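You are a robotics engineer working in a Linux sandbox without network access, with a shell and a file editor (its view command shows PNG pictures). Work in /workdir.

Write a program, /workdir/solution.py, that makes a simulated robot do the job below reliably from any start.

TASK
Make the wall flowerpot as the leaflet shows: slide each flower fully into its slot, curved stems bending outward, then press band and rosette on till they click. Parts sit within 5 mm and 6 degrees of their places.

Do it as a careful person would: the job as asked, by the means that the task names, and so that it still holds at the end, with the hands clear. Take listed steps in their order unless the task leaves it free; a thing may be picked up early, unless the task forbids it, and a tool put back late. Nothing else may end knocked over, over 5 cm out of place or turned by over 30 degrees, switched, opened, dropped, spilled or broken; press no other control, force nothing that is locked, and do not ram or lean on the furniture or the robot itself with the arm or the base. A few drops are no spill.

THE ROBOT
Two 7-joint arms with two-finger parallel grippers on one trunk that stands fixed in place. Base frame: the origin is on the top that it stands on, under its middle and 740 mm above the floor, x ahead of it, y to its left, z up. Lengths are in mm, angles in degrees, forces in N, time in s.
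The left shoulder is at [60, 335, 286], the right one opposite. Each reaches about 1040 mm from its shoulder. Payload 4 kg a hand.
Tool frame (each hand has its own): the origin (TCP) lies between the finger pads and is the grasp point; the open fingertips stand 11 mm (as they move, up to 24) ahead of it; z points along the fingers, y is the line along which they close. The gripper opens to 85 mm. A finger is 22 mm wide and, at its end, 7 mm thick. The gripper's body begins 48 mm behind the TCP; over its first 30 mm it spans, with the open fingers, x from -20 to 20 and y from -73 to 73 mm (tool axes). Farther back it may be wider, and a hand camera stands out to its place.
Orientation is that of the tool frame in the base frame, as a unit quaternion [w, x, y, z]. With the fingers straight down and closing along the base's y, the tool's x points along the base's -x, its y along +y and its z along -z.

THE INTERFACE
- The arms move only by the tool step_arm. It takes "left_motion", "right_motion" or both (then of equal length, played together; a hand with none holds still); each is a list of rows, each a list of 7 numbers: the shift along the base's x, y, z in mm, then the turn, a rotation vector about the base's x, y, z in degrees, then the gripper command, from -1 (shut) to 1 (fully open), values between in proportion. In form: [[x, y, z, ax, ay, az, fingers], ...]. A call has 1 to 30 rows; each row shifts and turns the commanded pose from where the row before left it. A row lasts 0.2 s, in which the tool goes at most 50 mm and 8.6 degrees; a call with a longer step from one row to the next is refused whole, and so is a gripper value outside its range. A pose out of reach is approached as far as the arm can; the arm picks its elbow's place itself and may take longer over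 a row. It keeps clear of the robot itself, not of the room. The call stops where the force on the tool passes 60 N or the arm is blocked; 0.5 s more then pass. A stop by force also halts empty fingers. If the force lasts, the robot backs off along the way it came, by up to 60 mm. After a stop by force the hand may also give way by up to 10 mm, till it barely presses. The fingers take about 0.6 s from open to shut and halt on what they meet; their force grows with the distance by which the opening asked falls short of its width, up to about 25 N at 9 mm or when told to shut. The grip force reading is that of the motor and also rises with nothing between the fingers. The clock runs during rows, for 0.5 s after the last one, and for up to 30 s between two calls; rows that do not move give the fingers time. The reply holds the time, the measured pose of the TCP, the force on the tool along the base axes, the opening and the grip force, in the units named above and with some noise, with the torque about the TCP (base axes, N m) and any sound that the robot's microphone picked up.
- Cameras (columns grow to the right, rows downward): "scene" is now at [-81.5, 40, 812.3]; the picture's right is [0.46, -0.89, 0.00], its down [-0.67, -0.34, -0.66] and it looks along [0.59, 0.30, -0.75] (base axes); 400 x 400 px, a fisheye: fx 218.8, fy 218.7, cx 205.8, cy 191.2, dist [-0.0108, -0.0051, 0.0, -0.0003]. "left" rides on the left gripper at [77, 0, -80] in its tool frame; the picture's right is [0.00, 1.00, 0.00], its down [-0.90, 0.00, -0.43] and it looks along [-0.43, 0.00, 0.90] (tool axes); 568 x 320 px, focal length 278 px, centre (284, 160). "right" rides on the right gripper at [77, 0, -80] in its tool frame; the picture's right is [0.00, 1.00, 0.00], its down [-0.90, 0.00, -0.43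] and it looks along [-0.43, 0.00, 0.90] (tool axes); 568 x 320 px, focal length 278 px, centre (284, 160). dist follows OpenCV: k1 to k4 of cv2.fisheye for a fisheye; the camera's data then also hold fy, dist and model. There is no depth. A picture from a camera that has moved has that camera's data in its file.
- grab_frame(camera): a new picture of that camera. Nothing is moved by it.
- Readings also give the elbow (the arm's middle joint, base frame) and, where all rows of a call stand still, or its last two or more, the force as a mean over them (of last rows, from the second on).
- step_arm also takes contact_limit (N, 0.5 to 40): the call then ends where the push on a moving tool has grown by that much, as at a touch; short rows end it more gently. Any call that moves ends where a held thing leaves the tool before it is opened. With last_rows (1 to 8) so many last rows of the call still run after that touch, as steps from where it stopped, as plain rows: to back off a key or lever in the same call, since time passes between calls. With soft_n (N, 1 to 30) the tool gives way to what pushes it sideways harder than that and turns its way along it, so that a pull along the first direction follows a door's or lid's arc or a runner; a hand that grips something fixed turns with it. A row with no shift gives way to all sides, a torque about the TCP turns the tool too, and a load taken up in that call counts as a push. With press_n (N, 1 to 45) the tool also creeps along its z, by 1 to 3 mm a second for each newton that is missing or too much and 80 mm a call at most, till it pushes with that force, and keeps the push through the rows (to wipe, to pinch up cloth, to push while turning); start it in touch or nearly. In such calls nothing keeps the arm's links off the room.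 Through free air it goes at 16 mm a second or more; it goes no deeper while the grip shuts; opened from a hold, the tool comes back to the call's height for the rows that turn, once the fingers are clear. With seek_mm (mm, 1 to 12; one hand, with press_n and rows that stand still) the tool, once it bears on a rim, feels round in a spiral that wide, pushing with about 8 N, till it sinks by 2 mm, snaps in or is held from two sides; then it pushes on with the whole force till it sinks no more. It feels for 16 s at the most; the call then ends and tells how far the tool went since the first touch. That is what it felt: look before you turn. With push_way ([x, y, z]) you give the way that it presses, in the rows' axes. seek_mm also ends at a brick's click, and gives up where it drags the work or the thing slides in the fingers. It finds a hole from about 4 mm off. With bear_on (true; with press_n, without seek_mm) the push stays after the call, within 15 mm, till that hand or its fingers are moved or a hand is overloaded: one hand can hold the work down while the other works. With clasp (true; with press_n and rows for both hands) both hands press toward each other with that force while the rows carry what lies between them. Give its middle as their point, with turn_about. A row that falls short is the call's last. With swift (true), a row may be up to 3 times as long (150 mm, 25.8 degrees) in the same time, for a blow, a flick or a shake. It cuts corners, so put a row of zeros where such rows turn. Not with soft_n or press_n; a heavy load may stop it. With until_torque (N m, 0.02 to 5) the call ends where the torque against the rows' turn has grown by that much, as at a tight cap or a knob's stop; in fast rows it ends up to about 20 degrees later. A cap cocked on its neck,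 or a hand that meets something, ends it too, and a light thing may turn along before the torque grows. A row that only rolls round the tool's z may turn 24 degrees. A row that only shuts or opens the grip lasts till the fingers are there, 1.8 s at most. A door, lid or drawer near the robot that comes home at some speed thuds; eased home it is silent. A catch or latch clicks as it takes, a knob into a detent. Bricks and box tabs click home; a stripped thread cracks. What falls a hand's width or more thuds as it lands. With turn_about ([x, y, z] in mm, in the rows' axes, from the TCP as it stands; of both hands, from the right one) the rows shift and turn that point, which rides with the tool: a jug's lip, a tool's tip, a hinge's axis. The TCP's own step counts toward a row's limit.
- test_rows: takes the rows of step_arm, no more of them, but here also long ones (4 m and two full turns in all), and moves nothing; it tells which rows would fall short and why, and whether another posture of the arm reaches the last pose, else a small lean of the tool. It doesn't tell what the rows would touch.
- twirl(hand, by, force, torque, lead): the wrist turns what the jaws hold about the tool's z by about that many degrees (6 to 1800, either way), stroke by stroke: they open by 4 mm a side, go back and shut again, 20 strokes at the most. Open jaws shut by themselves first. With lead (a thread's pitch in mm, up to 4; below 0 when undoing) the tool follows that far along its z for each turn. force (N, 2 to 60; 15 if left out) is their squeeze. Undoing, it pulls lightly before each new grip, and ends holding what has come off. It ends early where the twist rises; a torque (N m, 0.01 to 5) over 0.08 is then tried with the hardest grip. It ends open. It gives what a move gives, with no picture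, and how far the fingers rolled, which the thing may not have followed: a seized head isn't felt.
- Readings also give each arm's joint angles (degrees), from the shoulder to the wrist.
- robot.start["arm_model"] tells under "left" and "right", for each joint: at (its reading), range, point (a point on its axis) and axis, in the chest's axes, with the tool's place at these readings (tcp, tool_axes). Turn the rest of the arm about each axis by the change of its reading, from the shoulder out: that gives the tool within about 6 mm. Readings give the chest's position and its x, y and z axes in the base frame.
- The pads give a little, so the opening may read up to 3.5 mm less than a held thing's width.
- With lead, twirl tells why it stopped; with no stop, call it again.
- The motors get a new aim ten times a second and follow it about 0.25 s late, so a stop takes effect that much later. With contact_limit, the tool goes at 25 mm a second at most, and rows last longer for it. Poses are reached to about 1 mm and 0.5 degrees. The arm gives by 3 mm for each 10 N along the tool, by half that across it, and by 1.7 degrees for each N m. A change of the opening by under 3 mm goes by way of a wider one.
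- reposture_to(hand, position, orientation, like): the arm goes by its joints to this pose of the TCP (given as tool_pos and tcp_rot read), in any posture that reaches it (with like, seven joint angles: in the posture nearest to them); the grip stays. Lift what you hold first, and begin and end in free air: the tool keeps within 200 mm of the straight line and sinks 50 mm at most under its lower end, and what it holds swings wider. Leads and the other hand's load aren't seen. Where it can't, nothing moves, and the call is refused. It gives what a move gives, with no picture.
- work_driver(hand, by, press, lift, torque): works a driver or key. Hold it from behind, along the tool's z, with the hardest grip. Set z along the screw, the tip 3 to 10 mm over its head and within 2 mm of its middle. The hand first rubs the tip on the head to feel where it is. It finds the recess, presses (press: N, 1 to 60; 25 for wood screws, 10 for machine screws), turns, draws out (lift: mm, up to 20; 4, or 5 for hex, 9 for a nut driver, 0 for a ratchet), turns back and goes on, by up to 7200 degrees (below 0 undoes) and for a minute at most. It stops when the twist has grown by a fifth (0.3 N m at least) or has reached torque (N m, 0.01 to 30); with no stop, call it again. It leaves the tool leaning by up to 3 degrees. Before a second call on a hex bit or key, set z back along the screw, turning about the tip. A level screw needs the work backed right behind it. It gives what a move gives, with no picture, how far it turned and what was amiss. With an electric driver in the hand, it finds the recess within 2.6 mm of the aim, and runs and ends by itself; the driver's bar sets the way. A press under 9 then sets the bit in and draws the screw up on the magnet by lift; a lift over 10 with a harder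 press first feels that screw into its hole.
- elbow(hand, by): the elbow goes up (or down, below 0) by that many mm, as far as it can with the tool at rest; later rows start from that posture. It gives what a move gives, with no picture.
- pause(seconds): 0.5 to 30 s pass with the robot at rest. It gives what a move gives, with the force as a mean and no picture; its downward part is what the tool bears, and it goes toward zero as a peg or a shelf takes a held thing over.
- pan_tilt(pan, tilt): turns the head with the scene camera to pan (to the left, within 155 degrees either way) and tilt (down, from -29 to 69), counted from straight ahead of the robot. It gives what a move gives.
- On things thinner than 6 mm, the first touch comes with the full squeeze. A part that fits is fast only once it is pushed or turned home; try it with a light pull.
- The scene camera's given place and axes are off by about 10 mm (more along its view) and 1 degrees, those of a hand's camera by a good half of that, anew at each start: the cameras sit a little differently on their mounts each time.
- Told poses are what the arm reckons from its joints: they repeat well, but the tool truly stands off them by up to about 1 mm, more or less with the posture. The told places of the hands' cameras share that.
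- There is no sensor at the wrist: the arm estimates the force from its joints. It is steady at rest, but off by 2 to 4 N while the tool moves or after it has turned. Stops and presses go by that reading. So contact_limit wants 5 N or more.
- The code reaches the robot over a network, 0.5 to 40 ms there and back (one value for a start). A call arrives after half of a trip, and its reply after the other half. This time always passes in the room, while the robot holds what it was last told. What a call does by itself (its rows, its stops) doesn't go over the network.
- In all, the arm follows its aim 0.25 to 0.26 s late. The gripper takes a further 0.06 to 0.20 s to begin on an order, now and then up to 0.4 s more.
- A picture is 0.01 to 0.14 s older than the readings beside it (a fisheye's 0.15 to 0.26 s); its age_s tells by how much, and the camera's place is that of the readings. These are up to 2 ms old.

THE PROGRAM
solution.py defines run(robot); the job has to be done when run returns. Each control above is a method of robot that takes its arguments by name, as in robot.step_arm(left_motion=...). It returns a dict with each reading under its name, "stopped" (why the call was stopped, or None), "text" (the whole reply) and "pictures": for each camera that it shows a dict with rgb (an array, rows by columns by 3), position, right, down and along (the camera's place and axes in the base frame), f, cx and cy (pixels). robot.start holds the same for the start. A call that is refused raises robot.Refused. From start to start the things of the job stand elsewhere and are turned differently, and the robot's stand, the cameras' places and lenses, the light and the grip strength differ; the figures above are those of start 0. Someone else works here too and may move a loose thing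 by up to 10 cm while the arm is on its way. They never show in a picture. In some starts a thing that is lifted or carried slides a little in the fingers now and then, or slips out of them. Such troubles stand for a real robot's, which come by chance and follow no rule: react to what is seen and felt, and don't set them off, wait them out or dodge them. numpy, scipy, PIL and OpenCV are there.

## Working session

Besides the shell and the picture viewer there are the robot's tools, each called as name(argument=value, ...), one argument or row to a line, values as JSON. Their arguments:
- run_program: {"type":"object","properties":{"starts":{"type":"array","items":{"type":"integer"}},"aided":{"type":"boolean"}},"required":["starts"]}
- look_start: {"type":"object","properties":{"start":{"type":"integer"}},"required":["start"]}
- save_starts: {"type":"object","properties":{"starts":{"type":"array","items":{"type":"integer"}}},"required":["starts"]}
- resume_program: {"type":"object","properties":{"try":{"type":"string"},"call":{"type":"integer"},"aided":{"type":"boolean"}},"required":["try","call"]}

Start 0 reads:
clock: 0.0
left_tool_pos: [421.3, 464.7, 309.7]
left_tcp_rot: [0.001, -0.001, 1.0, 0.0]
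left_wrist_force: [0.0, 0.0, 0.0]
left_torque: [0.0, 0.0, 0.0]
left_opening: 85.3
left_grip_force: 0.0
left_joint angles: [-2.9, 11.1, 21.8, 94.1, -4.3, 75.5, -154.6]
left_elbow: [142.9, 339.8, 698.0]
right_tool_pos: [375.8, 16.4, 284.2]
right_tcp_rot: [0.0, 0.0, 1.0, 0.0]
right_wrist_force: [0.0, 0.0, 0.0]
right_torque: [0.0, 0.0, 0.0]
right_opening: 85.3
right_grip_force: 0.1
right_joint angles: [47.1, 23.0, -0.5, 81.6, 0.2, 75.4, 132.3]
right_elbow: [175.8, -212.9, 673.0]
chest position: [0.2, 0.1, 285.8]
chest axes: [[1.0, 0.0004, 0.0], [-0.0004, 1.0, 0.0], [0.0, 0.0, 1.0]]
head pan, tilt: [27.0, 48.7]
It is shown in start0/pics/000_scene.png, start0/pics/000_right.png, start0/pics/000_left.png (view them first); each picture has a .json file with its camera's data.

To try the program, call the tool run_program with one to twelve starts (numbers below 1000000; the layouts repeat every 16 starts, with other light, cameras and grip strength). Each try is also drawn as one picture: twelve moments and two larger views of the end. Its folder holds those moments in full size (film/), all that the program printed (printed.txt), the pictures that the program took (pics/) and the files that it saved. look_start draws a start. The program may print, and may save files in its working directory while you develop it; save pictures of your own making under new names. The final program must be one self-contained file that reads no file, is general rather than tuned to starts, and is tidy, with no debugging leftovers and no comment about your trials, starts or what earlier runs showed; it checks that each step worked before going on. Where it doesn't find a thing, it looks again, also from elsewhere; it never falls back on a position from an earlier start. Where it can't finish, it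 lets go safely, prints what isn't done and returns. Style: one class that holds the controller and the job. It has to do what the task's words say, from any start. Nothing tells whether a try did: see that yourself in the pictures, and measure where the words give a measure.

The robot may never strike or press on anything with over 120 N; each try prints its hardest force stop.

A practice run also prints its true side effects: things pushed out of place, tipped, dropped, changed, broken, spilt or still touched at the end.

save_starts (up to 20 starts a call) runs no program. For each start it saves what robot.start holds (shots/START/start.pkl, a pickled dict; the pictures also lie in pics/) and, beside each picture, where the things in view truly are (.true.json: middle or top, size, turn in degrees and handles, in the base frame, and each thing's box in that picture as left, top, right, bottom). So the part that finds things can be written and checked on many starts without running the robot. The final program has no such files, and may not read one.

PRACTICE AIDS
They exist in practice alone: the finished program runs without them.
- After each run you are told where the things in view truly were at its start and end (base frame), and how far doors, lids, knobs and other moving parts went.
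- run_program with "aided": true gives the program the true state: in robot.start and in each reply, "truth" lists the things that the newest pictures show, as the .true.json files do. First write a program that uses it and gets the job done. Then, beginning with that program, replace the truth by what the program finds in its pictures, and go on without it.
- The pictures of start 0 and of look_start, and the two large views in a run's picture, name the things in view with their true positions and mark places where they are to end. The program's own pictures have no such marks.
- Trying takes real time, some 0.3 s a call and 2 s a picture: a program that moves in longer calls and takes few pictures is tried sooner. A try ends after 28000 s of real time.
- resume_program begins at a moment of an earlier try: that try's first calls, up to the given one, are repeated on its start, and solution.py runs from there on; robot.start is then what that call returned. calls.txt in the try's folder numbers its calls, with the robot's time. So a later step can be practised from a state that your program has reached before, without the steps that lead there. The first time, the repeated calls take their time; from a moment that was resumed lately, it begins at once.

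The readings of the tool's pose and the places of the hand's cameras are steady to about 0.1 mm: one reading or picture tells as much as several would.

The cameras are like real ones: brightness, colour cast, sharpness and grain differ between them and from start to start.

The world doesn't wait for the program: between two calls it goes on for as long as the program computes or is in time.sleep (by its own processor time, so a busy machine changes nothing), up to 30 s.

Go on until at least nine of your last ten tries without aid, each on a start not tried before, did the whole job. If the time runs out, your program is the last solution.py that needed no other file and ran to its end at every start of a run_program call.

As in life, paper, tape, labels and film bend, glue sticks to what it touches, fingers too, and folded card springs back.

```bash
cd /workdir; ls -laR . | head -50; cat start0/pics/*.json; nproc; free -g; python3 -c "import cv2, scipy, numpy; print(cv2.__version__, scipy.__version__, numpy.__version__)"; pip list 2>/dev/null
```

```text
.:
total 16
drwxr-xr-x  4 agent agent 4096 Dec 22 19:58 .
drwxr-xr-x 22 root  root  4096 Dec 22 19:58 ..
drwxr-xr-x  2 agent agent 4096 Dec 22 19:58 pics
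drwxr-xr-x  3 agent agent 4096 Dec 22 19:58 start0

./pics:
total 8
drwxr-xr-x 2 agent agent 4096 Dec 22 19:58 .
drwxr-xr-x 4 agent agent 4096 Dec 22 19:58 ..

./start0:
total 12
drwxr-xr-x 3 agent agent 4096 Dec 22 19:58 .
drwxr-xr-x 4 agent agent 4096 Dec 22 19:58 ..
drwxr-xr-x 2 agent agent 4096 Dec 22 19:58 pics

./start0/pics:
total 736
drwxr-xr-x 2 agent agent   4096 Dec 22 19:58 .
drwxr-xr-x 3 agent agent   4096 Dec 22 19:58 ..
-rw-r--r-- 1 agent agent    192 Jan  1  1970 000_left.json
-rw-r--r-- 1 agent agent 253148 Jan  1  1970 000_left.png
-rw-r--r-- 1 agent agent    191 Jan  1  1970 000_right.json
-rw-r--r-- 1 agent agent 246052 Jan  1  1970 000_right.png
-rw-r--r-- 1 agent agent    266 Jan  1  1970 000_scene.json
-rw-r--r-- 1 agent agent 226070 Jan  1  1970 000_scene.png
{"position": [343.7, 463.7, 390.0], "right": [-0.0014, 1.0, 0.0011], "down": [0.9017, 0.0008, 0.4324], "along": [0.4324, 0.0016, -0.9017], "f": 278.1, "cx": 284.0, "cy": 160.0, "age_s": 0.035}{"position": [298.7, 16.7, 364.4], "right": [-0.0003, 1.0, 0.0009], "down": [0.9024, -0.0001, 0.4308], "along": [0.4308, 0.001, -0.9025], "f": 278.1, "cx": 284.0, "cy": 160.0, "age_s": 0.037}{"position": [-81.5, 40.0, 812.3], "right": [0.455, -0.8905, 0.0], "down": [-0.6687, -0.3417, -0.6604], "along": [0.588, 0.3005, -0.751], "f": 218.8, "cx": 205.8, "cy": 191.2, "fy": 218.7, "dist": [-0.0108, -0.0051, 0.0, -0.0003], "model": "fisheye", "age_s": 0.231}2
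               total        used        free      shared  buff/cache   available
Mem:               3           0           3           0           0           3
Swap:              0           0           0
4.12.0 1.16.1 2.3.5
```

View /workdir/start0/pics/000_scene.png

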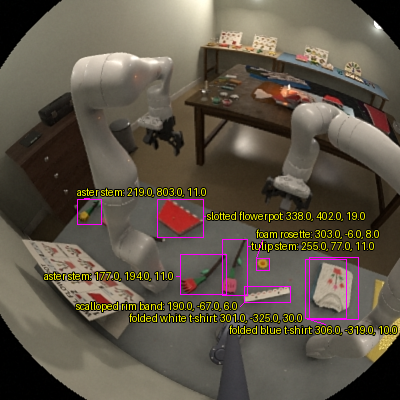

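View /workdir/start0/pics/000_right.png

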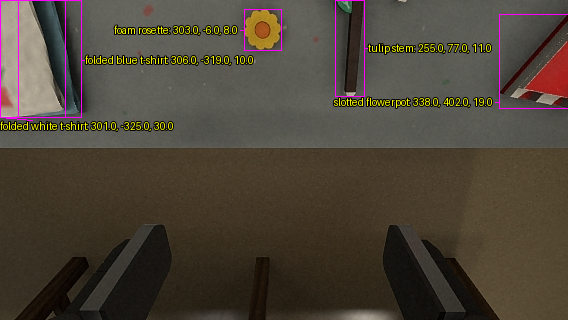

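View /workdir/start0/pics/000_left.png

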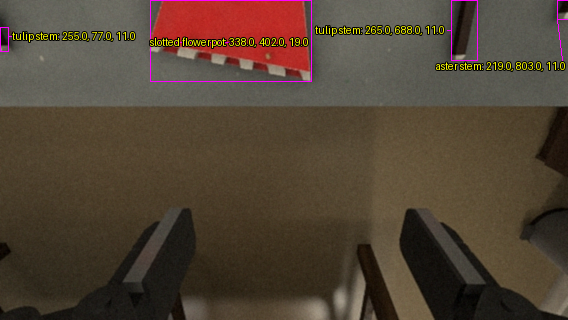

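save_starts(
  starts=[0,1,2,3,4,5,6,7,8,9,10,11,12,13,14,15],
)

```text
shots/0: start.pkl, pics/000_scene.true.json, pics/000_right.true.json, pics/000_left.true.json
shots/1: start.pkl, pics/000_scene.true.json, pics/000_right.true.json, pics/000_left.true.json
shots/2: start.pkl, pics/000_scene.true.json, pics/000_right.true.json, pics/000_left.true.json
shots/3: start.pkl, pics/000_scene.true.json, pics/000_right.true.json, pics/000_left.true.json
shots/4: start.pkl, pics/000_scene.true.json, pics/000_right.true.json, pics/000_left.true.json
shots/5: start.pkl, pics/000_scene.true.json, pics/000_right.true.json, pics/000_left.true.json
shots/6: start.pkl, pics/000_scene.true.json, pics/000_right.true.json, pics/000_left.true.json
shots/7: start.pkl, pics/000_scene.true.json, pics/000_right.true.json, pics/000_left.true.json
shots/8: start.pkl, pics/000_scene.true.json, pics/000_right.true.json, pics/000_left.true.json
shots/9: start.pkl, pics/000_scene.true.json, pics/000_right.true.json, pics/000_left.true.json
shots/10: start.pkl, pics/000_scene.true.json, pics/000_right.true.json, pics/000_left.true.json
shots/11: start.pkl, pics/000_scene.true.json, pics/000_right.true.json, pics/000_left.true.json
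shots/12: start.pkl, pics/000_scene.true.json, pics/000_right.true.json, pics/000_left.true.json
shots/13: start.pkl, pics/000_scene.true.json, pics/000_right.true.json, pics/000_left.true.json
shots/14: start.pkl, pics/000_scene.true.json, pics/000_right.true.json, pics/000_left.true.json
shots/15: start.pkl, pics/000_scene.true.json, pics/000_right.true.json, pics/000_left.true.json
```

look_start(
  start=1,
)

```text
clock: 0.0
left_tool_pos: [446.4, 605.1, 252.3]
left_tcp_rot: [-0.001, -0.001, 1.0, 0.0]
left_wrist_force: [0.0, 0.0, 0.0]
left_torque: [0.0, 0.0, 0.0]
left_opening: 85.1
left_grip_force: 0.1
left_joint angles: [-21.2, 25.6, 21.9, 85.0, -9.8, 71.3, -135.7]
left_elbow: [229.0, 402.0, 664.0]
right_tool_pos: [374.3, 36.8, 264.1]
right_tcp_rot: [0.0, -0.001, 1.0, 0.0]
right_wrist_force: [0.0, 0.0, 0.0]
right_torque: [0.0, 0.0, 0.0]
right_opening: 85.1
right_grip_force: 0.0
right_joint angles: [49.3, 25.7, 0.0, 81.3, 0.0, 73.0, 130.8]
right_elbow: [183.0, -195.0, 665.0]
chest position: [0.0, 0.3, 285.9]
chest axes: [[1.0, 0.0004, 0.0], [-0.0004, 1.0, 0.0], [0.0, 0.0, 1.0]]
head pan, tilt: [37.0, 68.8]
pictures: runs/002_start1/pics/000_scene.png, runs/002_start1/pics/000_right.png, runs/002_start1/pics/000_left.png
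```

```bash
cd /workdir; ls -R shots/0 runs; cat shots/0/pics/000_scene.true.json; echo; cat shots/0/pics/000_right.true.json; echo; python3 -c "
import pickle
d=pickle.load(open('shots/0/start.pkl','rb'))
for k,v in d.items():
    if k=='pictures':
        for c,p in v.items(): print(c,{a:(b if a!='rgb' else b.shape) for a,b in p.items()})
    else: print(k,v)
"
```

```text
runs:
002_start1

runs/002_start1:
pics

runs/002_start1/pics:
000_left.json
000_left.png
000_right.json
000_right.png
000_scene.json
000_scene.png

shots/0:
pics
start.pkl

shots/0/pics:
000_left.json
000_left.png
000_left.true.json
000_right.json
000_right.png
000_right.true.json
000_scene.json
000_scene.png
000_scene.true.json
{"time_s": 0.0, "things": [{"name": "slotted flowerpot", "centre": [338.0, 402.0, 19.0], "size": [204.0, 115.0, 38.0], "yaw": -101.0, "tilt": 0, "foot_top_z": [0.0, 38.0], "box": [157, 199, 203, 237]}, {"name": "tulip stem", "centre": [255.0, 77.0, 11.0], "size": [54.0, 243.0, 22.0], "yaw": 91.0, "tilt": 0, "foot_top_z": [0.0, 22.0], "box": [222, 239, 247, 295]}, {"name": "aster stem", "centre": [219.0, 803.0, 11.0], "size": [56.0, 250.0, 22.0], "yaw": 84.0, "tilt": 0, "foot_top_z": [0.0, 22.0], "box": [77, 199, 101, 224]}, {"name": "tulip stem", "centre": [265.0, 688.0, 11.0], "size": [53.0, 243.0, 22.0], "yaw": 93.0, "tilt": 0, "foot_top_z": [0.0, 22.0]}, {"name": "aster stem", "centre": [177.0, 194.0, 11.0], "size": [67.0, 214.0, 22.0], "yaw": 78.0, "tilt": 0, "foot_top_z": [0.0, 22.0], "box": [180, 254, 226, 294]}, {"name": "scalloped rim band", "centre": [190.0, -67.0, 6.0], "size": [176.0, 26.0, 12.0], "yaw": 123.0, "tilt": 0, "foot_top_z": [0.0, 12.0], "box": [244, 286, 290, 302]}, {"name": "foam rosette", "centre": [303.0, -6.0, 8.0], "size": [41.0, 39.0, 16.0], "yaw":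 7.0, "tilt": 0, "foot_top_z": [0.0, 16.0], "box": [256, 258, 269, 270]}, {"name": "folded white t-shirt", "centre": [301.0, -325.0, 30.0], "size": [180.0, 199.0, 20.0], "yaw": 91.0, "tilt": 0, "foot_top_z": [18.0, 43.0], "box": [309, 257, 358, 319]}, {"name": "folded blue t-shirt", "centre": [306.0, -319.0, 10.0], "size": [180.0, 199.0, 20.0], "yaw": 89.0, "tilt": 0, "foot_top_z": [-2.0, 22.0], "box": [305, 259, 346, 318]}]}
{"time_s": 0.0, "things": [{"name": "slotted flowerpot", "centre": [338.0, 402.0, 19.0], "size": [204.0, 115.0, 38.0], "yaw": -101.0, "tilt": 0, "foot_top_z": [0.0, 38.0], "box": [499, 14, 568, 108]}, {"name": "tulip stem", "centre": [255.0, 77.0, 11.0], "size": [54.0, 243.0, 22.0], "yaw": 91.0, "tilt": 0, "foot_top_z": [0.0, 22.0], "box": [335, 0, 364, 96]}, {"name": "aster stem", "centre": [219.0, 803.0, 11.0], "size": [56.0, 250.0, 22.0], "yaw": 84.0, "tilt": 0, "foot_top_z": [0.0, 22.0]}, {"name": "tulip stem", "centre": [265.0, 688.0, 11.0], "size": [53.0, 243.0, 22.0], "yaw": 93.0, "tilt": 0, "foot_top_z": [0.0, 22.0]}, {"name": "aster stem", "centre": [177.0, 194.0, 11.0], "size": [67.0, 214.0, 22.0], "yaw": 78.0, "tilt": 0, "foot_top_z": [0.0, 22.0]}, {"name": "scalloped rim band", "centre": [190.0, -67.0, 6.0], "size": [176.0, 26.0, 12.0], "yaw": 123.0, "tilt": 0, "foot_top_z": [0.0, 12.0]}, {"name": "foam rosette", "centre": [303.0, -6.0, 8.0], "size": [41.0, 39.0, 16.0], "yaw": 7.0, "tilt": 0, "foot_top_z": [0.0, 16.0], "box": [244, 9, 281, 50]}, {"name": "folded white t-shirt", "centre": [301.0, -325.0, 30.0], "size": [180.0, 199.0, 20.0], "yaw": 91.0, "tilt": 0, "foot_top_z": [18.0, 43.0], "box": [0, 0, 65, 117]}, {"name": "folded blue t-shirt", "centre": [306.0, -319.0, 10.0], "size": [180.0, 199.0, 20.0], "yaw": 89.0, "tilt": 0, "foot_top_z":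 [-2.0, 22.0], "box": [18, 0, 81, 117]}]}
stopped None
text clock: 0.0
left_tool_pos: [421.3, 464.7, 309.7]
left_tcp_rot: [0.001, -0.001, 1.0, 0.0]
left_wrist_force: [0.0, 0.0, 0.0]
left_torque: [0.0, 0.0, 0.0]
left_opening: 85.3
left_grip_force: 0.0
left_joint angles: [-2.9, 11.1, 21.8, 94.1, -4.3, 75.5, -154.6]
left_elbow: [142.9, 339.8, 698.0]
right_tool_pos: [375.8, 16.4, 284.2]
right_tcp_rot: [0.0, 0.0, 1.0, 0.0]
right_wrist_force: [0.0, 0.0, 0.0]
right_torque: [0.0, 0.0, 0.0]
right_opening: 85.3
right_grip_force: 0.1
right_joint angles: [47.1, 23.0, -0.5, 81.6, 0.2, 75.4, 132.3]
right_elbow: [175.8, -212.9, 673.0]
chest position: [0.2, 0.1, 285.8]
chest axes: [[1.0, 0.0004, 0.0], [-0.0004, 1.0, 0.0], [0.0, 0.0, 1.0]]
head pan, tilt: [27.0, 48.7]
clock 0.0
left_tool_pos [421.3, 464.7, 309.7]
left_tcp_rot [0.001, -0.001, 1.0, 0.0]
left_wrist_force [0.0, 0.0, 0.0]
left_torque [0.0, 0.0, 0.0]
left_opening 85.3
left_grip_force 0.0
left_joint angles [-2.9, 11.1, 21.8, 94.1, -4.3, 75.5, -154.6]
left_elbow [142.9, 339.8, 698.0]
right_tool_pos [375.8, 16.4, 284.2]
right_tcp_rot [0.0, 0.0, 1.0, 0.0]
right_wrist_force [0.0, 0.0, 0.0]
right_torque [0.0, 0.0, 0.0]
right_opening 85.3
right_grip_force 0.1
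right_joint angles [47.1, 23.0, -0.5, 81.6, 0.2, 75.4, 132.3]
right_elbow [175.8, -212.9, 673.0]
chest position [0.2, 0.1, 285.8]
chest axes [[1.0, 0.0004, 0.0], [-0.0004, 1.0, 0.0], [0.0, 0.0, 1.0]]
head pan, tilt [27.0, 48.7]
scene {'position': array([-81.5,  40. , 812.3]), 'right': array([ 0.455 , -0.8905,  0.    ]), 'down': array([-0.6687, -0.3417, -0.6604]), 'along': array([ 0.588 ,  0.3005, -0.751 ]), 'f': 218.8, 'cx': 205.8, 'cy': 191.2, 'fy': 218.7, 'dist': array([-0.0108, -0.0051,  0.    , -0.0003]), 'model': 'fisheye', 'age_s': 0.231, 'rgb': (400, 400, 3)}
right {'position': array([298.7,  16.7, 364.4]), 'right': array([-3.e-04,  1.e+00,  9.e-04]), 'down': array([ 9.024e-01, -1.000e-04,  4.308e-01]), 'along': array([ 0.4308,  0.001 , -0.9025]), 'f': 278.1, 'cx': 284.0, 'cy': 160.0, 'age_s': 0.037, 'rgb': (320, 568, 3)}
left {'position': array([343.7, 463.7, 390. ]), 'right': array([-0.0014,  1.    ,  0.0011]), 'down': array([9.017e-01, 8.000e-04, 4.324e-01]), 'along': array([ 0.4324,  0.0016, -0.9017]), 'f': 278.1, 'cx': 284.0, 'cy': 160.0, 'age_s': 0.035, 'rgb': (320, 568, 3)}
arm_model {'left': {'at': [-2.95, 11.14, 21.75, 94.12, -4.31, 75.46, -154.62], 'range': [[-175.0, 175.0], [-126.0, 126.0], [-175.0, 175.0], [2.0, 145.0], [-175.0, 175.0], [-117.0, 117.0], [-175.0, 175.0]], 'point': [[60.0, 330.0, -128.3], [59.7, 335.4, 0.0], [100.0, 343.8, 206.5], [143.2, 340.1, 412.4], [328.1, 420.9, 360.0], [420.9, 464.7, 333.5], [421.3, 464.5, 166.1]], 'axis': [[0.0, 0.0, -1.0], [-0.0514, 0.9987, 0.0], [0.1929, 0.0099, 0.9812], [-0.4109, 0.9089, 0.0716], [0.8749, 0.4152, -0.2495], [-0.429, 0.9033, -0.0013], [0.0021, -0.0004, -1.0]], 'slides': [False, False, False, False, False, False, False], 'tcp': [421.6, 464.4, 24.0], 'tool_axes': [[-1.0, -0.0005, -0.0021], [-0.0005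, 1.0, -0.0004], [0.0021, -0.0004, -1.0]]}, 'right': {'at': [47.13, 23.04, -0.54, 81.57, 0.25, 75.39, 132.29], 'range': [[-175.0, 175.0], [-126.0, 126.0], [-175.0, 175.0], [2.0, 145.0], [-175.0, 175.0], [-117.0, 117.0], [-175.0, 175.0]], 'point': [[60.0, -330.0, -128.3], [63.9, -333.7, 0.0], [124.6, -277.6, 193.6], [175.9, -213.0, 387.3], [307.0, -59.6, 334.7], [375.9, 16.3, 308.0], [375.8, 16.4, 140.5]], 'axis': [[0.0, 0.0, 1.0], [-0.7329, 0.6804, 0.0], [-0.2663, -0.2868, -0.9202], [-0.7388, 0.6739, 0.0037], [-0.6515, -0.7155, 0.2522], [-0.7395, 0.6731, -0.0005], [-0.0003, 0.0004, 1.0]], 'slides': [False, False, False, False, False, False, False], 'tcp': [375.9, 16.3, -1.5], 'tool_axes': [[-1.0, 0.0003, -0.0003], [0.0003, 1.0, -0.0004], [0.0003, -0.0004, -1.0]]}}
```

View /workdir/runs/002_start1/pics/000_scene.png

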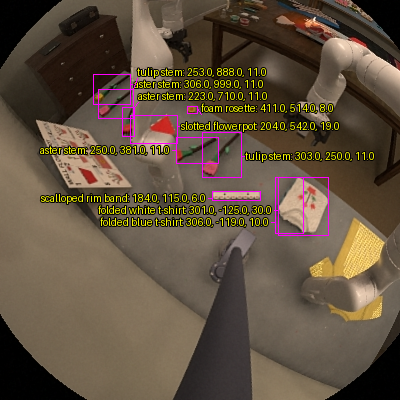

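```bash
cd /workdir; python3 -c "
import json,pickle
for s in range(16):
    d=pickle.load(open(f'shots/{s}/start.pkl','rb'))
    print('START',s,d['left_tool_pos'],d['right_tool_pos'],d['head pan, tilt'],d['pictures']['scene']['position'], d['chest position'])
    seen={}
    for c in ['scene','left','right']:
        for t in json.load(open(f'shots/{s}/pics/000_{c}.true.json'))['things']:
            seen[(t['name'],tuple(t['centre']))]=t
    for k,t in seen.items():
        print('   ',t['name'],t['centre'],t['size'],t['yaw'],{a:b for a,b in t.items() if a not in ('name','centre','size','yaw','tilt','foot_top_z','box')} or '')
"
python3 -c "
from PIL import Image
for g in range(4):
    W=Image.new('RGB',(1600,1600))
    for i in range(4):
        s=g*4+i
        W.paste(Image.open(f'shots/{s}/pics/000_scene.png').resize((800,800),Image.LANCZOS),((i%2)*800,(i//2)*800))
    W.save(f'/tmp/sc{g}.png')
"
```

```text
START 0 [421.3, 464.7, 309.7] [375.8, 16.4, 284.2] [27.0, 48.7] [-81.5  40.  812.3] [0.2, 0.1, 285.8]
    slotted flowerpot [338.0, 402.0, 19.0] [204.0, 115.0, 38.0] -101.0 
    tulip stem [255.0, 77.0, 11.0] [54.0, 243.0, 22.0] 91.0 
    aster stem [219.0, 803.0, 11.0] [56.0, 250.0, 22.0] 84.0 
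    tulip stem [265.0, 688.0, 11.0] [53.0, 243.0, 22.0] 93.0 
    aster stem [177.0, 194.0, 11.0] [67.0, 214.0, 22.0] 78.0 
    scalloped rim band [190.0, -67.0, 6.0] [176.0, 26.0, 12.0] 123.0 
    foam rosette [303.0, -6.0, 8.0] [41.0, 39.0, 16.0] 7.0 
    folded white t-shirt [301.0, -325.0, 30.0] [180.0, 199.0, 20.0] 91.0 
    folded blue t-shirt [306.0, -319.0, 10.0] [180.0, 199.0, 20.0] 89.0 
START 1 [446.4, 605.1, 252.3] [374.3, 36.8, 264.1] [37.0, 68.8] [-111.    36.9  785.9] [0.0, 0.3, 285.9]
    slotted flowerpot [204.0, 542.0, 19.0] [204.0, 115.0, 38.0] -11.0 
    aster stem [223.0, 710.0, 11.0] [65.0, 213.0, 22.0] 115.0 
    tulip stem [303.0, 250.0, 11.0] [54.0, 243.0, 22.0] 86.0 
    aster stem [306.0, 999.0, 11.0] [56.0, 250.0, 22.0] 85.0 
    tulip stem [253.0, 888.0, 11.0] [53.0, 243.0, 22.0] 88.0 
    aster stem [250.0, 381.0, 11.0] [67.0, 214.0, 22.0] 72.0 
    scalloped rim band [184.0, 115.0, 6.0] [176.0, 26.0, 12.0] -52.0 
    foam rosette [411.0, 514.0, 8.0] [41.0, 39.0, 16.0] -143.0 
    folded white t-shirt [301.0, -125.0, 30.0] [180.0, 199.0, 20.0] 91.0 
    folded blue t-shirt [306.0, -119.0, 10.0] [180.0, 199.0, 20.0] 89.0 
START 2 [379.7, 258.8, 331.5] [372.4, -52.1, 348.6] [12.6, 59.2] [-86.5  16.5 797.3] [-0.1, -0.1, 286.0]
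    slotted flowerpot [347.0, 164.0, 19.0] [204.0, 115.0, 38.0] 81.0 
    aster stem [322.0, 332.0, 11.0] [65.0, 213.0, 22.0] 85.0 
    tulip stem [301.0, -102.0, 11.0] [54.0, 243.0, 22.0] 89.0 
    aster stem [201.0, 546.0, 11.0] [56.0, 250.0, 22.0] 99.0 
    tulip stem [278.0, 445.0, 11.0] [53.0, 243.0, 22.0] 85.0 
    aster stem [246.0, -9.0, 11.0] [67.0, 214.0, 22.0] 98.0 
    scalloped rim band [287.0, -286.0, 6.0] [176.0, 26.0, 12.0] 72.0 
    foam rosette [195.0, 150.0, 8.0] [41.0, 39.0, 16.0] -37.0 
START 3 [402.2, 608.9, 300.2] [375.9, 19.2, 285.2] [40.0, 61.7] [-104.9   46.1  794.1] [0.1, -0.0, 285.5]
    slotted flowerpot [285.0, 534.0, 19.0] [204.0, 115.0, 38.0] 161.0 
    aster stem [279.0, 686.0, 11.0] [65.0, 213.0, 22.0] -86.0 
    tulip stem [247.0, 195.0, 11.0] [54.0, 243.0, 22.0] 102.0 
    aster stem [222.0, 972.0, 11.0] [56.0, 250.0, 22.0] 86.0 
    tulip stem [200.0, 848.0, 11.0] [53.0, 243.0, 22.0] 74.0 
    aster stem [264.0, 316.0, 11.0] [67.0, 214.0, 22.0] 92.0 
    scalloped rim band [230.0, 37.0, 6.0] [176.0, 26.0, 12.0] -124.0 
    foam rosette [66.0, 608.0, 8.0] [41.0, 39.0, 16.0] -113.0 
    folded white t-shirt [251.0, -175.0, 30.0] [180.0, 199.0, 20.0] 91.0 
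    folded blue t-shirt [256.0, -169.0, 10.0] [180.0, 199.0, 20.0] 89.0 
START 4 [428.2, 335.0, 278.2] [374.8, -33.2, 287.5] [16.6, 59.9] [-88.7  21.1 796.4] [-0.1, -0.1, 285.9]
    slotted flowerpot [231.0, 140.0, 19.0] [204.0, 115.0, 38.0] -92.0 
    aster stem [442.0, 340.0, 11.0] [65.0, 213.0, 22.0] 167.0 
    tulip stem [230.0, -152.0, 11.0] [54.0, 243.0, 22.0] 90.0 
    aster stem [221.0, 605.0, 11.0] [56.0, 250.0, 22.0] 91.0 
    tulip stem [223.0, 449.0, 11.0] [53.0, 243.0, 22.0] 66.0 
    aster stem [301.0, -71.0, 11.0] [67.0, 214.0, 22.0] 90.0 
    scalloped rim band [350.0, -220.0, 6.0] [176.0, 26.0, 12.0] -178.0 
    foam rosette [393.0, 142.0, 8.0] [41.0, 39.0, 16.0] 34.0 
START 5 [419.5, 586.2, 266.0] [372.5, 53.8, 262.8] [52.6, 65.1] [-119.4   53.2  790. ] [-0.0, 0.1, 285.6]
    slotted flowerpot [267.0, 480.0, 19.0] [204.0, 115.0, 38.0] -176.0 
    aster stem [177.0, 629.0, 11.0] [65.0, 213.0, 22.0] 77.0 
    tulip stem [162.0, 111.0, 11.0] [54.0, 243.0, 22.0] 93.0 
    aster stem [155.0, 872.0, 11.0] [56.0, 250.0, 22.0] 88.0 
    tulip stem [239.0, 751.0, 11.0] [53.0, 243.0, 22.0] 101.0 
    aster stem [137.0, 223.0, 11.0] [67.0, 214.0, 22.0] 88.0 
    scalloped rim band [159.0, -45.0, 6.0] [176.0, 26.0, 12.0] 146.0 
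    foam rosette [307.0, 353.0, 8.0] [41.0, 39.0, 16.0] -146.0 
    folded white t-shirt [251.0, -275.0, 30.0] [180.0, 199.0, 20.0] 91.0 
    folded blue t-shirt [256.0, -269.0, 10.0] [180.0, 199.0, 20.0] 89.0 
START 6 [205.1, 781.2, 265.0] [375.0, 31.0, 353.8] [44.1, 49.7] [-97.5  60.6 810.8] [0.1, -0.1, 285.6]
    slotted flowerpot [281.0, 504.0, 19.0] [204.0, 115.0, 38.0] -4.0 
    aster stem [273.0, 637.0, 11.0] [65.0, 213.0, 22.0] 98.0 
    tulip stem [158.0, 238.0, 11.0] [54.0, 243.0, 22.0] -90.0 
    aster stem [151.0, 947.0, 11.0] [56.0, 250.0, 22.0] 82.0 
    tulip stem [253.0, 834.0, 11.0] [53.0, 243.0, 22.0] 96.0 
    aster stem [262.0, 342.0, 11.0] [67.0, 214.0, 22.0] 85.0 
    scalloped rim band [240.0, 52.0, 6.0] [176.0, 26.0, 12.0] -166.0 
    foam rosette [98.0, 553.0, 8.0] [41.0, 39.0, 16.0] 134.0 
    leaflet [-67.0, 628.0, 133.0] [420.0, 193.0, 265.0] 94.0 
    folded white t-shirt [251.0, -175.0, 30.0] [180.0, 199.0, 20.0] 91.0 
    folded blue t-shirt [256.0, -169.0, 10.0] [180.0, 199.0, 20.0] 89.0 
START 7 [414.5, 628.0, 293.3] [374.5, 33.4, 332.1] [26.1, 68.8] [-104.9   27.   785.9] [-0.1, -0.1, 285.8]
    slotted flowerpot [366.0, 558.0, 19.0] [204.0, 115.0, 38.0] 94.0 
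    aster stem [288.0, 777.0, 11.0] [65.0, 213.0, 22.0] 92.0 
    tulip stem [260.0, 294.0, 11.0] [54.0, 243.0, 22.0] 86.0 
    aster stem [263.0, 987.0, 11.0] [56.0, 250.0, 22.0] 96.0 
    tulip stem [245.0, 876.0, 11.0] [53.0, 243.0, 22.0] 91.0 
    aster stem [278.0, 387.0, 11.0] [67.0, 214.0, 22.0] 95.0 
    scalloped rim band [226.0, 113.0, 6.0] [176.0, 26.0, 12.0] 114.0 
    foam rosette [221.0, 611.0, 8.0] [41.0, 39.0, 16.0] -129.0 
    folded white t-shirt [301.0, -125.0, 30.0] [180.0, 199.0, 20.0] 91.0 
    folded blue t-shirt [306.0, -119.0, 10.0] [180.0, 199.0, 20.0] 89.0 
START 8 [413.5, 634.0, 338.4] [375.5, 33.2, 283.7] [73.2, 68.8] [-142.3   58.8  785.9] [0.1, -0.1, 285.7]
    slotted flowerpot [190.0, 640.0, 19.0] [204.0, 115.0, 38.0] 24.0 
    aster stem [373.0, 617.0, 11.0] [65.0, 213.0, 22.0] 173.0 
    tulip stem [235.0, 181.0, 11.0] [54.0, 243.0, 22.0] 103.0 
    aster stem [273.0, 916.0, 11.0] [56.0, 250.0, 22.0] 83.0 
    tulip stem [258.0, 790.0, 11.0] [53.0, 243.0, 22.0] 93.0 
    aster stem [359.0, 384.0, 11.0] [67.0, 214.0, 22.0] 63.0 
    scalloped rim band [150.0, 20.0, 6.0] [176.0, 26.0, 12.0] -61.0 
    folded white t-shirt [301.0, -225.0, 30.0] [180.0, 199.0, 20.0] 91.0 
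    folded blue t-shirt [306.0, -219.0, 10.0] [180.0, 199.0, 20.0] 89.0 
START 9 [439.7, 484.4, 339.7] [376.0, 20.4, 307.7] [30.0, 64.9] [-101.8   33.5  790.2] [0.1, -0.0, 285.8]
    slotted flowerpot [320.0, 559.0, 19.0] [204.0, 115.0, 38.0] 55.0 
    aster stem [262.0, 737.0, 11.0] [65.0, 213.0, 22.0] 90.0 
    tulip stem [276.0, 256.0, 11.0] [54.0, 243.0, 22.0] 88.0 
    aster stem [193.0, 989.0, 11.0] [56.0, 250.0, 22.0] 84.0 
    tulip stem [218.0, 864.0, 11.0] [53.0, 243.0, 22.0] 89.0 
    aster stem [265.0, 347.0, 11.0] [67.0, 214.0, 22.0] -89.0 
    scalloped rim band [319.0, 97.0, 6.0] [176.0, 26.0, 12.0] 145.0 
    folded white t-shirt [301.0, -125.0, 30.0] [180.0, 199.0, 20.0] 91.0 
    folded blue t-shirt [306.0, -119.0, 10.0] [180.0, 199.0, 20.0] 89.0 
START 10 [416.7, 348.9, 321.8] [371.7, -53.8, 347.8] [13.8, 68.8] [-100.4   14.6  785.9] [-0.0, -0.0, 285.8]
    slotted flowerpot [314.0, 205.0, 19.0] [204.0, 115.0, 38.0] 14.0 
    aster stem [256.0, 350.0, 11.0] [65.0, 213.0, 22.0] 91.0 
    tulip stem [267.0, -159.0, 11.0] [54.0, 243.0, 22.0] 97.0 
    aster stem [258.0, 555.0, 11.0] [56.0, 250.0, 22.0] 93.0 
    tulip stem [273.0, 451.0, 11.0] [53.0, 243.0, 22.0] 97.0 
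    aster stem [278.0, -22.0, 11.0] [67.0, 214.0, 22.0] 101.0 
    scalloped rim band [248.0, -309.0, 6.0] [176.0, 26.0, 12.0] 150.0 
    foam rosette [104.0, 209.0, 8.0] [41.0, 39.0, 16.0] -71.0 
START 11 [439.4, 577.8, 268.1] [375.8, 11.9, 298.7] [56.0, 47.7] [-110.2   74.   813.8] [-0.0, -0.2, 285.8]
    slotted flowerpot [267.0, 359.0, 19.0] [204.0, 115.0, 38.0] 175.0 
    aster stem [298.0, 560.0, 11.0] [65.0, 213.0, 22.0] 107.0 
    tulip stem [127.0, 140.0, 11.0] [54.0, 243.0, 22.0] 96.0 
    aster stem [243.0, 810.0, 11.0] [56.0, 250.0, 22.0] 77.0 
    tulip stem [108.0, 611.0, 11.0] [53.0, 243.0, 22.0] 168.0 
    aster stem [250.0, 234.0, 11.0] [67.0, 214.0, 22.0] 93.0 
    scalloped rim band [278.0, -22.0, 6.0] [176.0, 26.0, 12.0] 99.0 
    foam rosette [136.0, -15.0, 8.0] [41.0, 39.0, 16.0] -121.0 
    folded white t-shirt [251.0, -275.0, 30.0] [180.0, 199.0, 20.0] 91.0 
    folded blue t-shirt [256.0, -269.0, 10.0] [180.0, 199.0, 20.0] 89.0 
START 12 [461.3, 476.6, 352.7] [371.6, 64.8, 224.8] [41.7, 68.8] [-114.2   40.8  785.9] [0.0, -0.1, 285.7]
    slotted flowerpot [302.0, 321.0, 19.0] [204.0, 115.0, 38.0] -92.0 
    aster stem [146.0, 515.0, 11.0] [65.0, 213.0, 22.0] 99.0 
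    tulip stem [228.0, -5.0, 11.0] [54.0, 243.0, 22.0] 88.0 
    aster stem [118.0, 732.0, 11.0] [56.0, 250.0, 22.0] 89.0 
    tulip stem [260.0, 638.0, 11.0] [53.0, 243.0, 22.0] 85.0 
    aster stem [137.0, 123.0, 11.0] [67.0, 214.0, 22.0] 70.0 
    scalloped rim band [254.0, -155.0, 6.0] [176.0, 26.0, 12.0] -135.0 
    foam rosette [155.0, 287.0, 8.0] [41.0, 39.0, 16.0] -21.0 
START 13 [439.4, 481.0, 308.5] [370.8, 63.9, 303.2] [50.2, 50.0] [-104.5   66.6  810.5] [-0.2, -0.1, 285.8]
    slotted flowerpot [298.0, 605.0, 19.0] [204.0, 115.0, 38.0] -10.0 
    aster stem [273.0, 753.0, 11.0] [65.0, 213.0, 22.0] 78.0 
    tulip stem [284.0, 252.0, 11.0] [54.0, 243.0, 22.0] 95.0 
    aster stem [323.0, 1015.0, 11.0] [56.0, 250.0, 22.0] 98.0 
    tulip stem [239.0, 886.0, 11.0] [53.0, 243.0, 22.0] 77.0 
    aster stem [242.0, 397.0, 11.0] [67.0, 214.0, 22.0] 105.0 
    scalloped rim band [379.0, 103.0, 6.0] [176.0, 26.0, 12.0] 116.0 
    foam rosette [387.0, 384.0, 8.0] [41.0, 39.0, 16.0] 112.0 
    folded white t-shirt [301.0, -125.0, 30.0] [180.0, 199.0, 20.0] 91.0 
    folded blue t-shirt [306.0, -119.0, 10.0] [180.0, 199.0, 20.0] 89.0 
START 14 [411.0, 473.5, 317.5] [375.7, 21.2, 246.9] [52.9, 50.5] [-108.    68.7  809.6] [-0.2, 0.1, 285.8]
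    slotted flowerpot [233.0, 456.0, 19.0] [204.0, 115.0, 38.0] -87.0 
    aster stem [390.0, 532.0, 11.0] [65.0, 213.0, 22.0] 165.0 
    tulip stem [134.0, 154.0, 11.0] [54.0, 243.0, 22.0] 67.0 
    aster stem [184.0, 906.0, 11.0] [56.0, 250.0, 22.0] 69.0 
    tulip stem [209.0, 731.0, 11.0] [53.0, 243.0, 22.0] 68.0 
    aster stem [290.0, 302.0, 11.0] [67.0, 214.0, 22.0] 90.0 
    scalloped rim band [296.0, -9.0, 6.0] [176.0, 26.0, 12.0] 151.0 
    foam rosette [374.0, 194.0, 8.0] [41.0, 39.0, 16.0] 165.0 
    folded white t-shirt [301.0, -225.0, 30.0] [180.0, 199.0, 20.0] 91.0 
    folded blue t-shirt [306.0, -219.0, 10.0] [180.0, 199.0, 20.0] 89.0 
START 15 [424.5, 620.9, 249.8] [376.7, 7.5, 312.8] [59.4, 57.3] [-120.5   66.9  799.8] [0.0, -0.1, 286.0]
    slotted flowerpot [284.0, 580.0, 19.0] [204.0, 115.0, 38.0] -113.0 
    aster stem [280.0, 776.0, 11.0] [65.0, 213.0, 22.0] 92.0 
    tulip stem [232.0, 237.0, 11.0] [54.0, 243.0, 22.0] 92.0 
    aster stem [269.0, 979.0, 11.0] [56.0, 250.0, 22.0] 69.0 
    tulip stem [254.0, 861.0, 11.0] [53.0, 243.0, 22.0] 88.0 
    aster stem [311.0, 324.0, 11.0] [67.0, 214.0, 22.0] 89.0 
    scalloped rim band [336.0, 144.0, 6.0] [176.0, 26.0, 12.0] 179.0 
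    foam rosette [376.0, 422.0, 8.0] [41.0, 39.0, 16.0] 25.0 
    folded white t-shirt [301.0, -125.0, 30.0] [180.0, 199.0, 20.0] 91.0 
    folded blue t-shirt [306.0, -119.0, 10.0] [180.0, 199.0, 20.0] 89.0 
```

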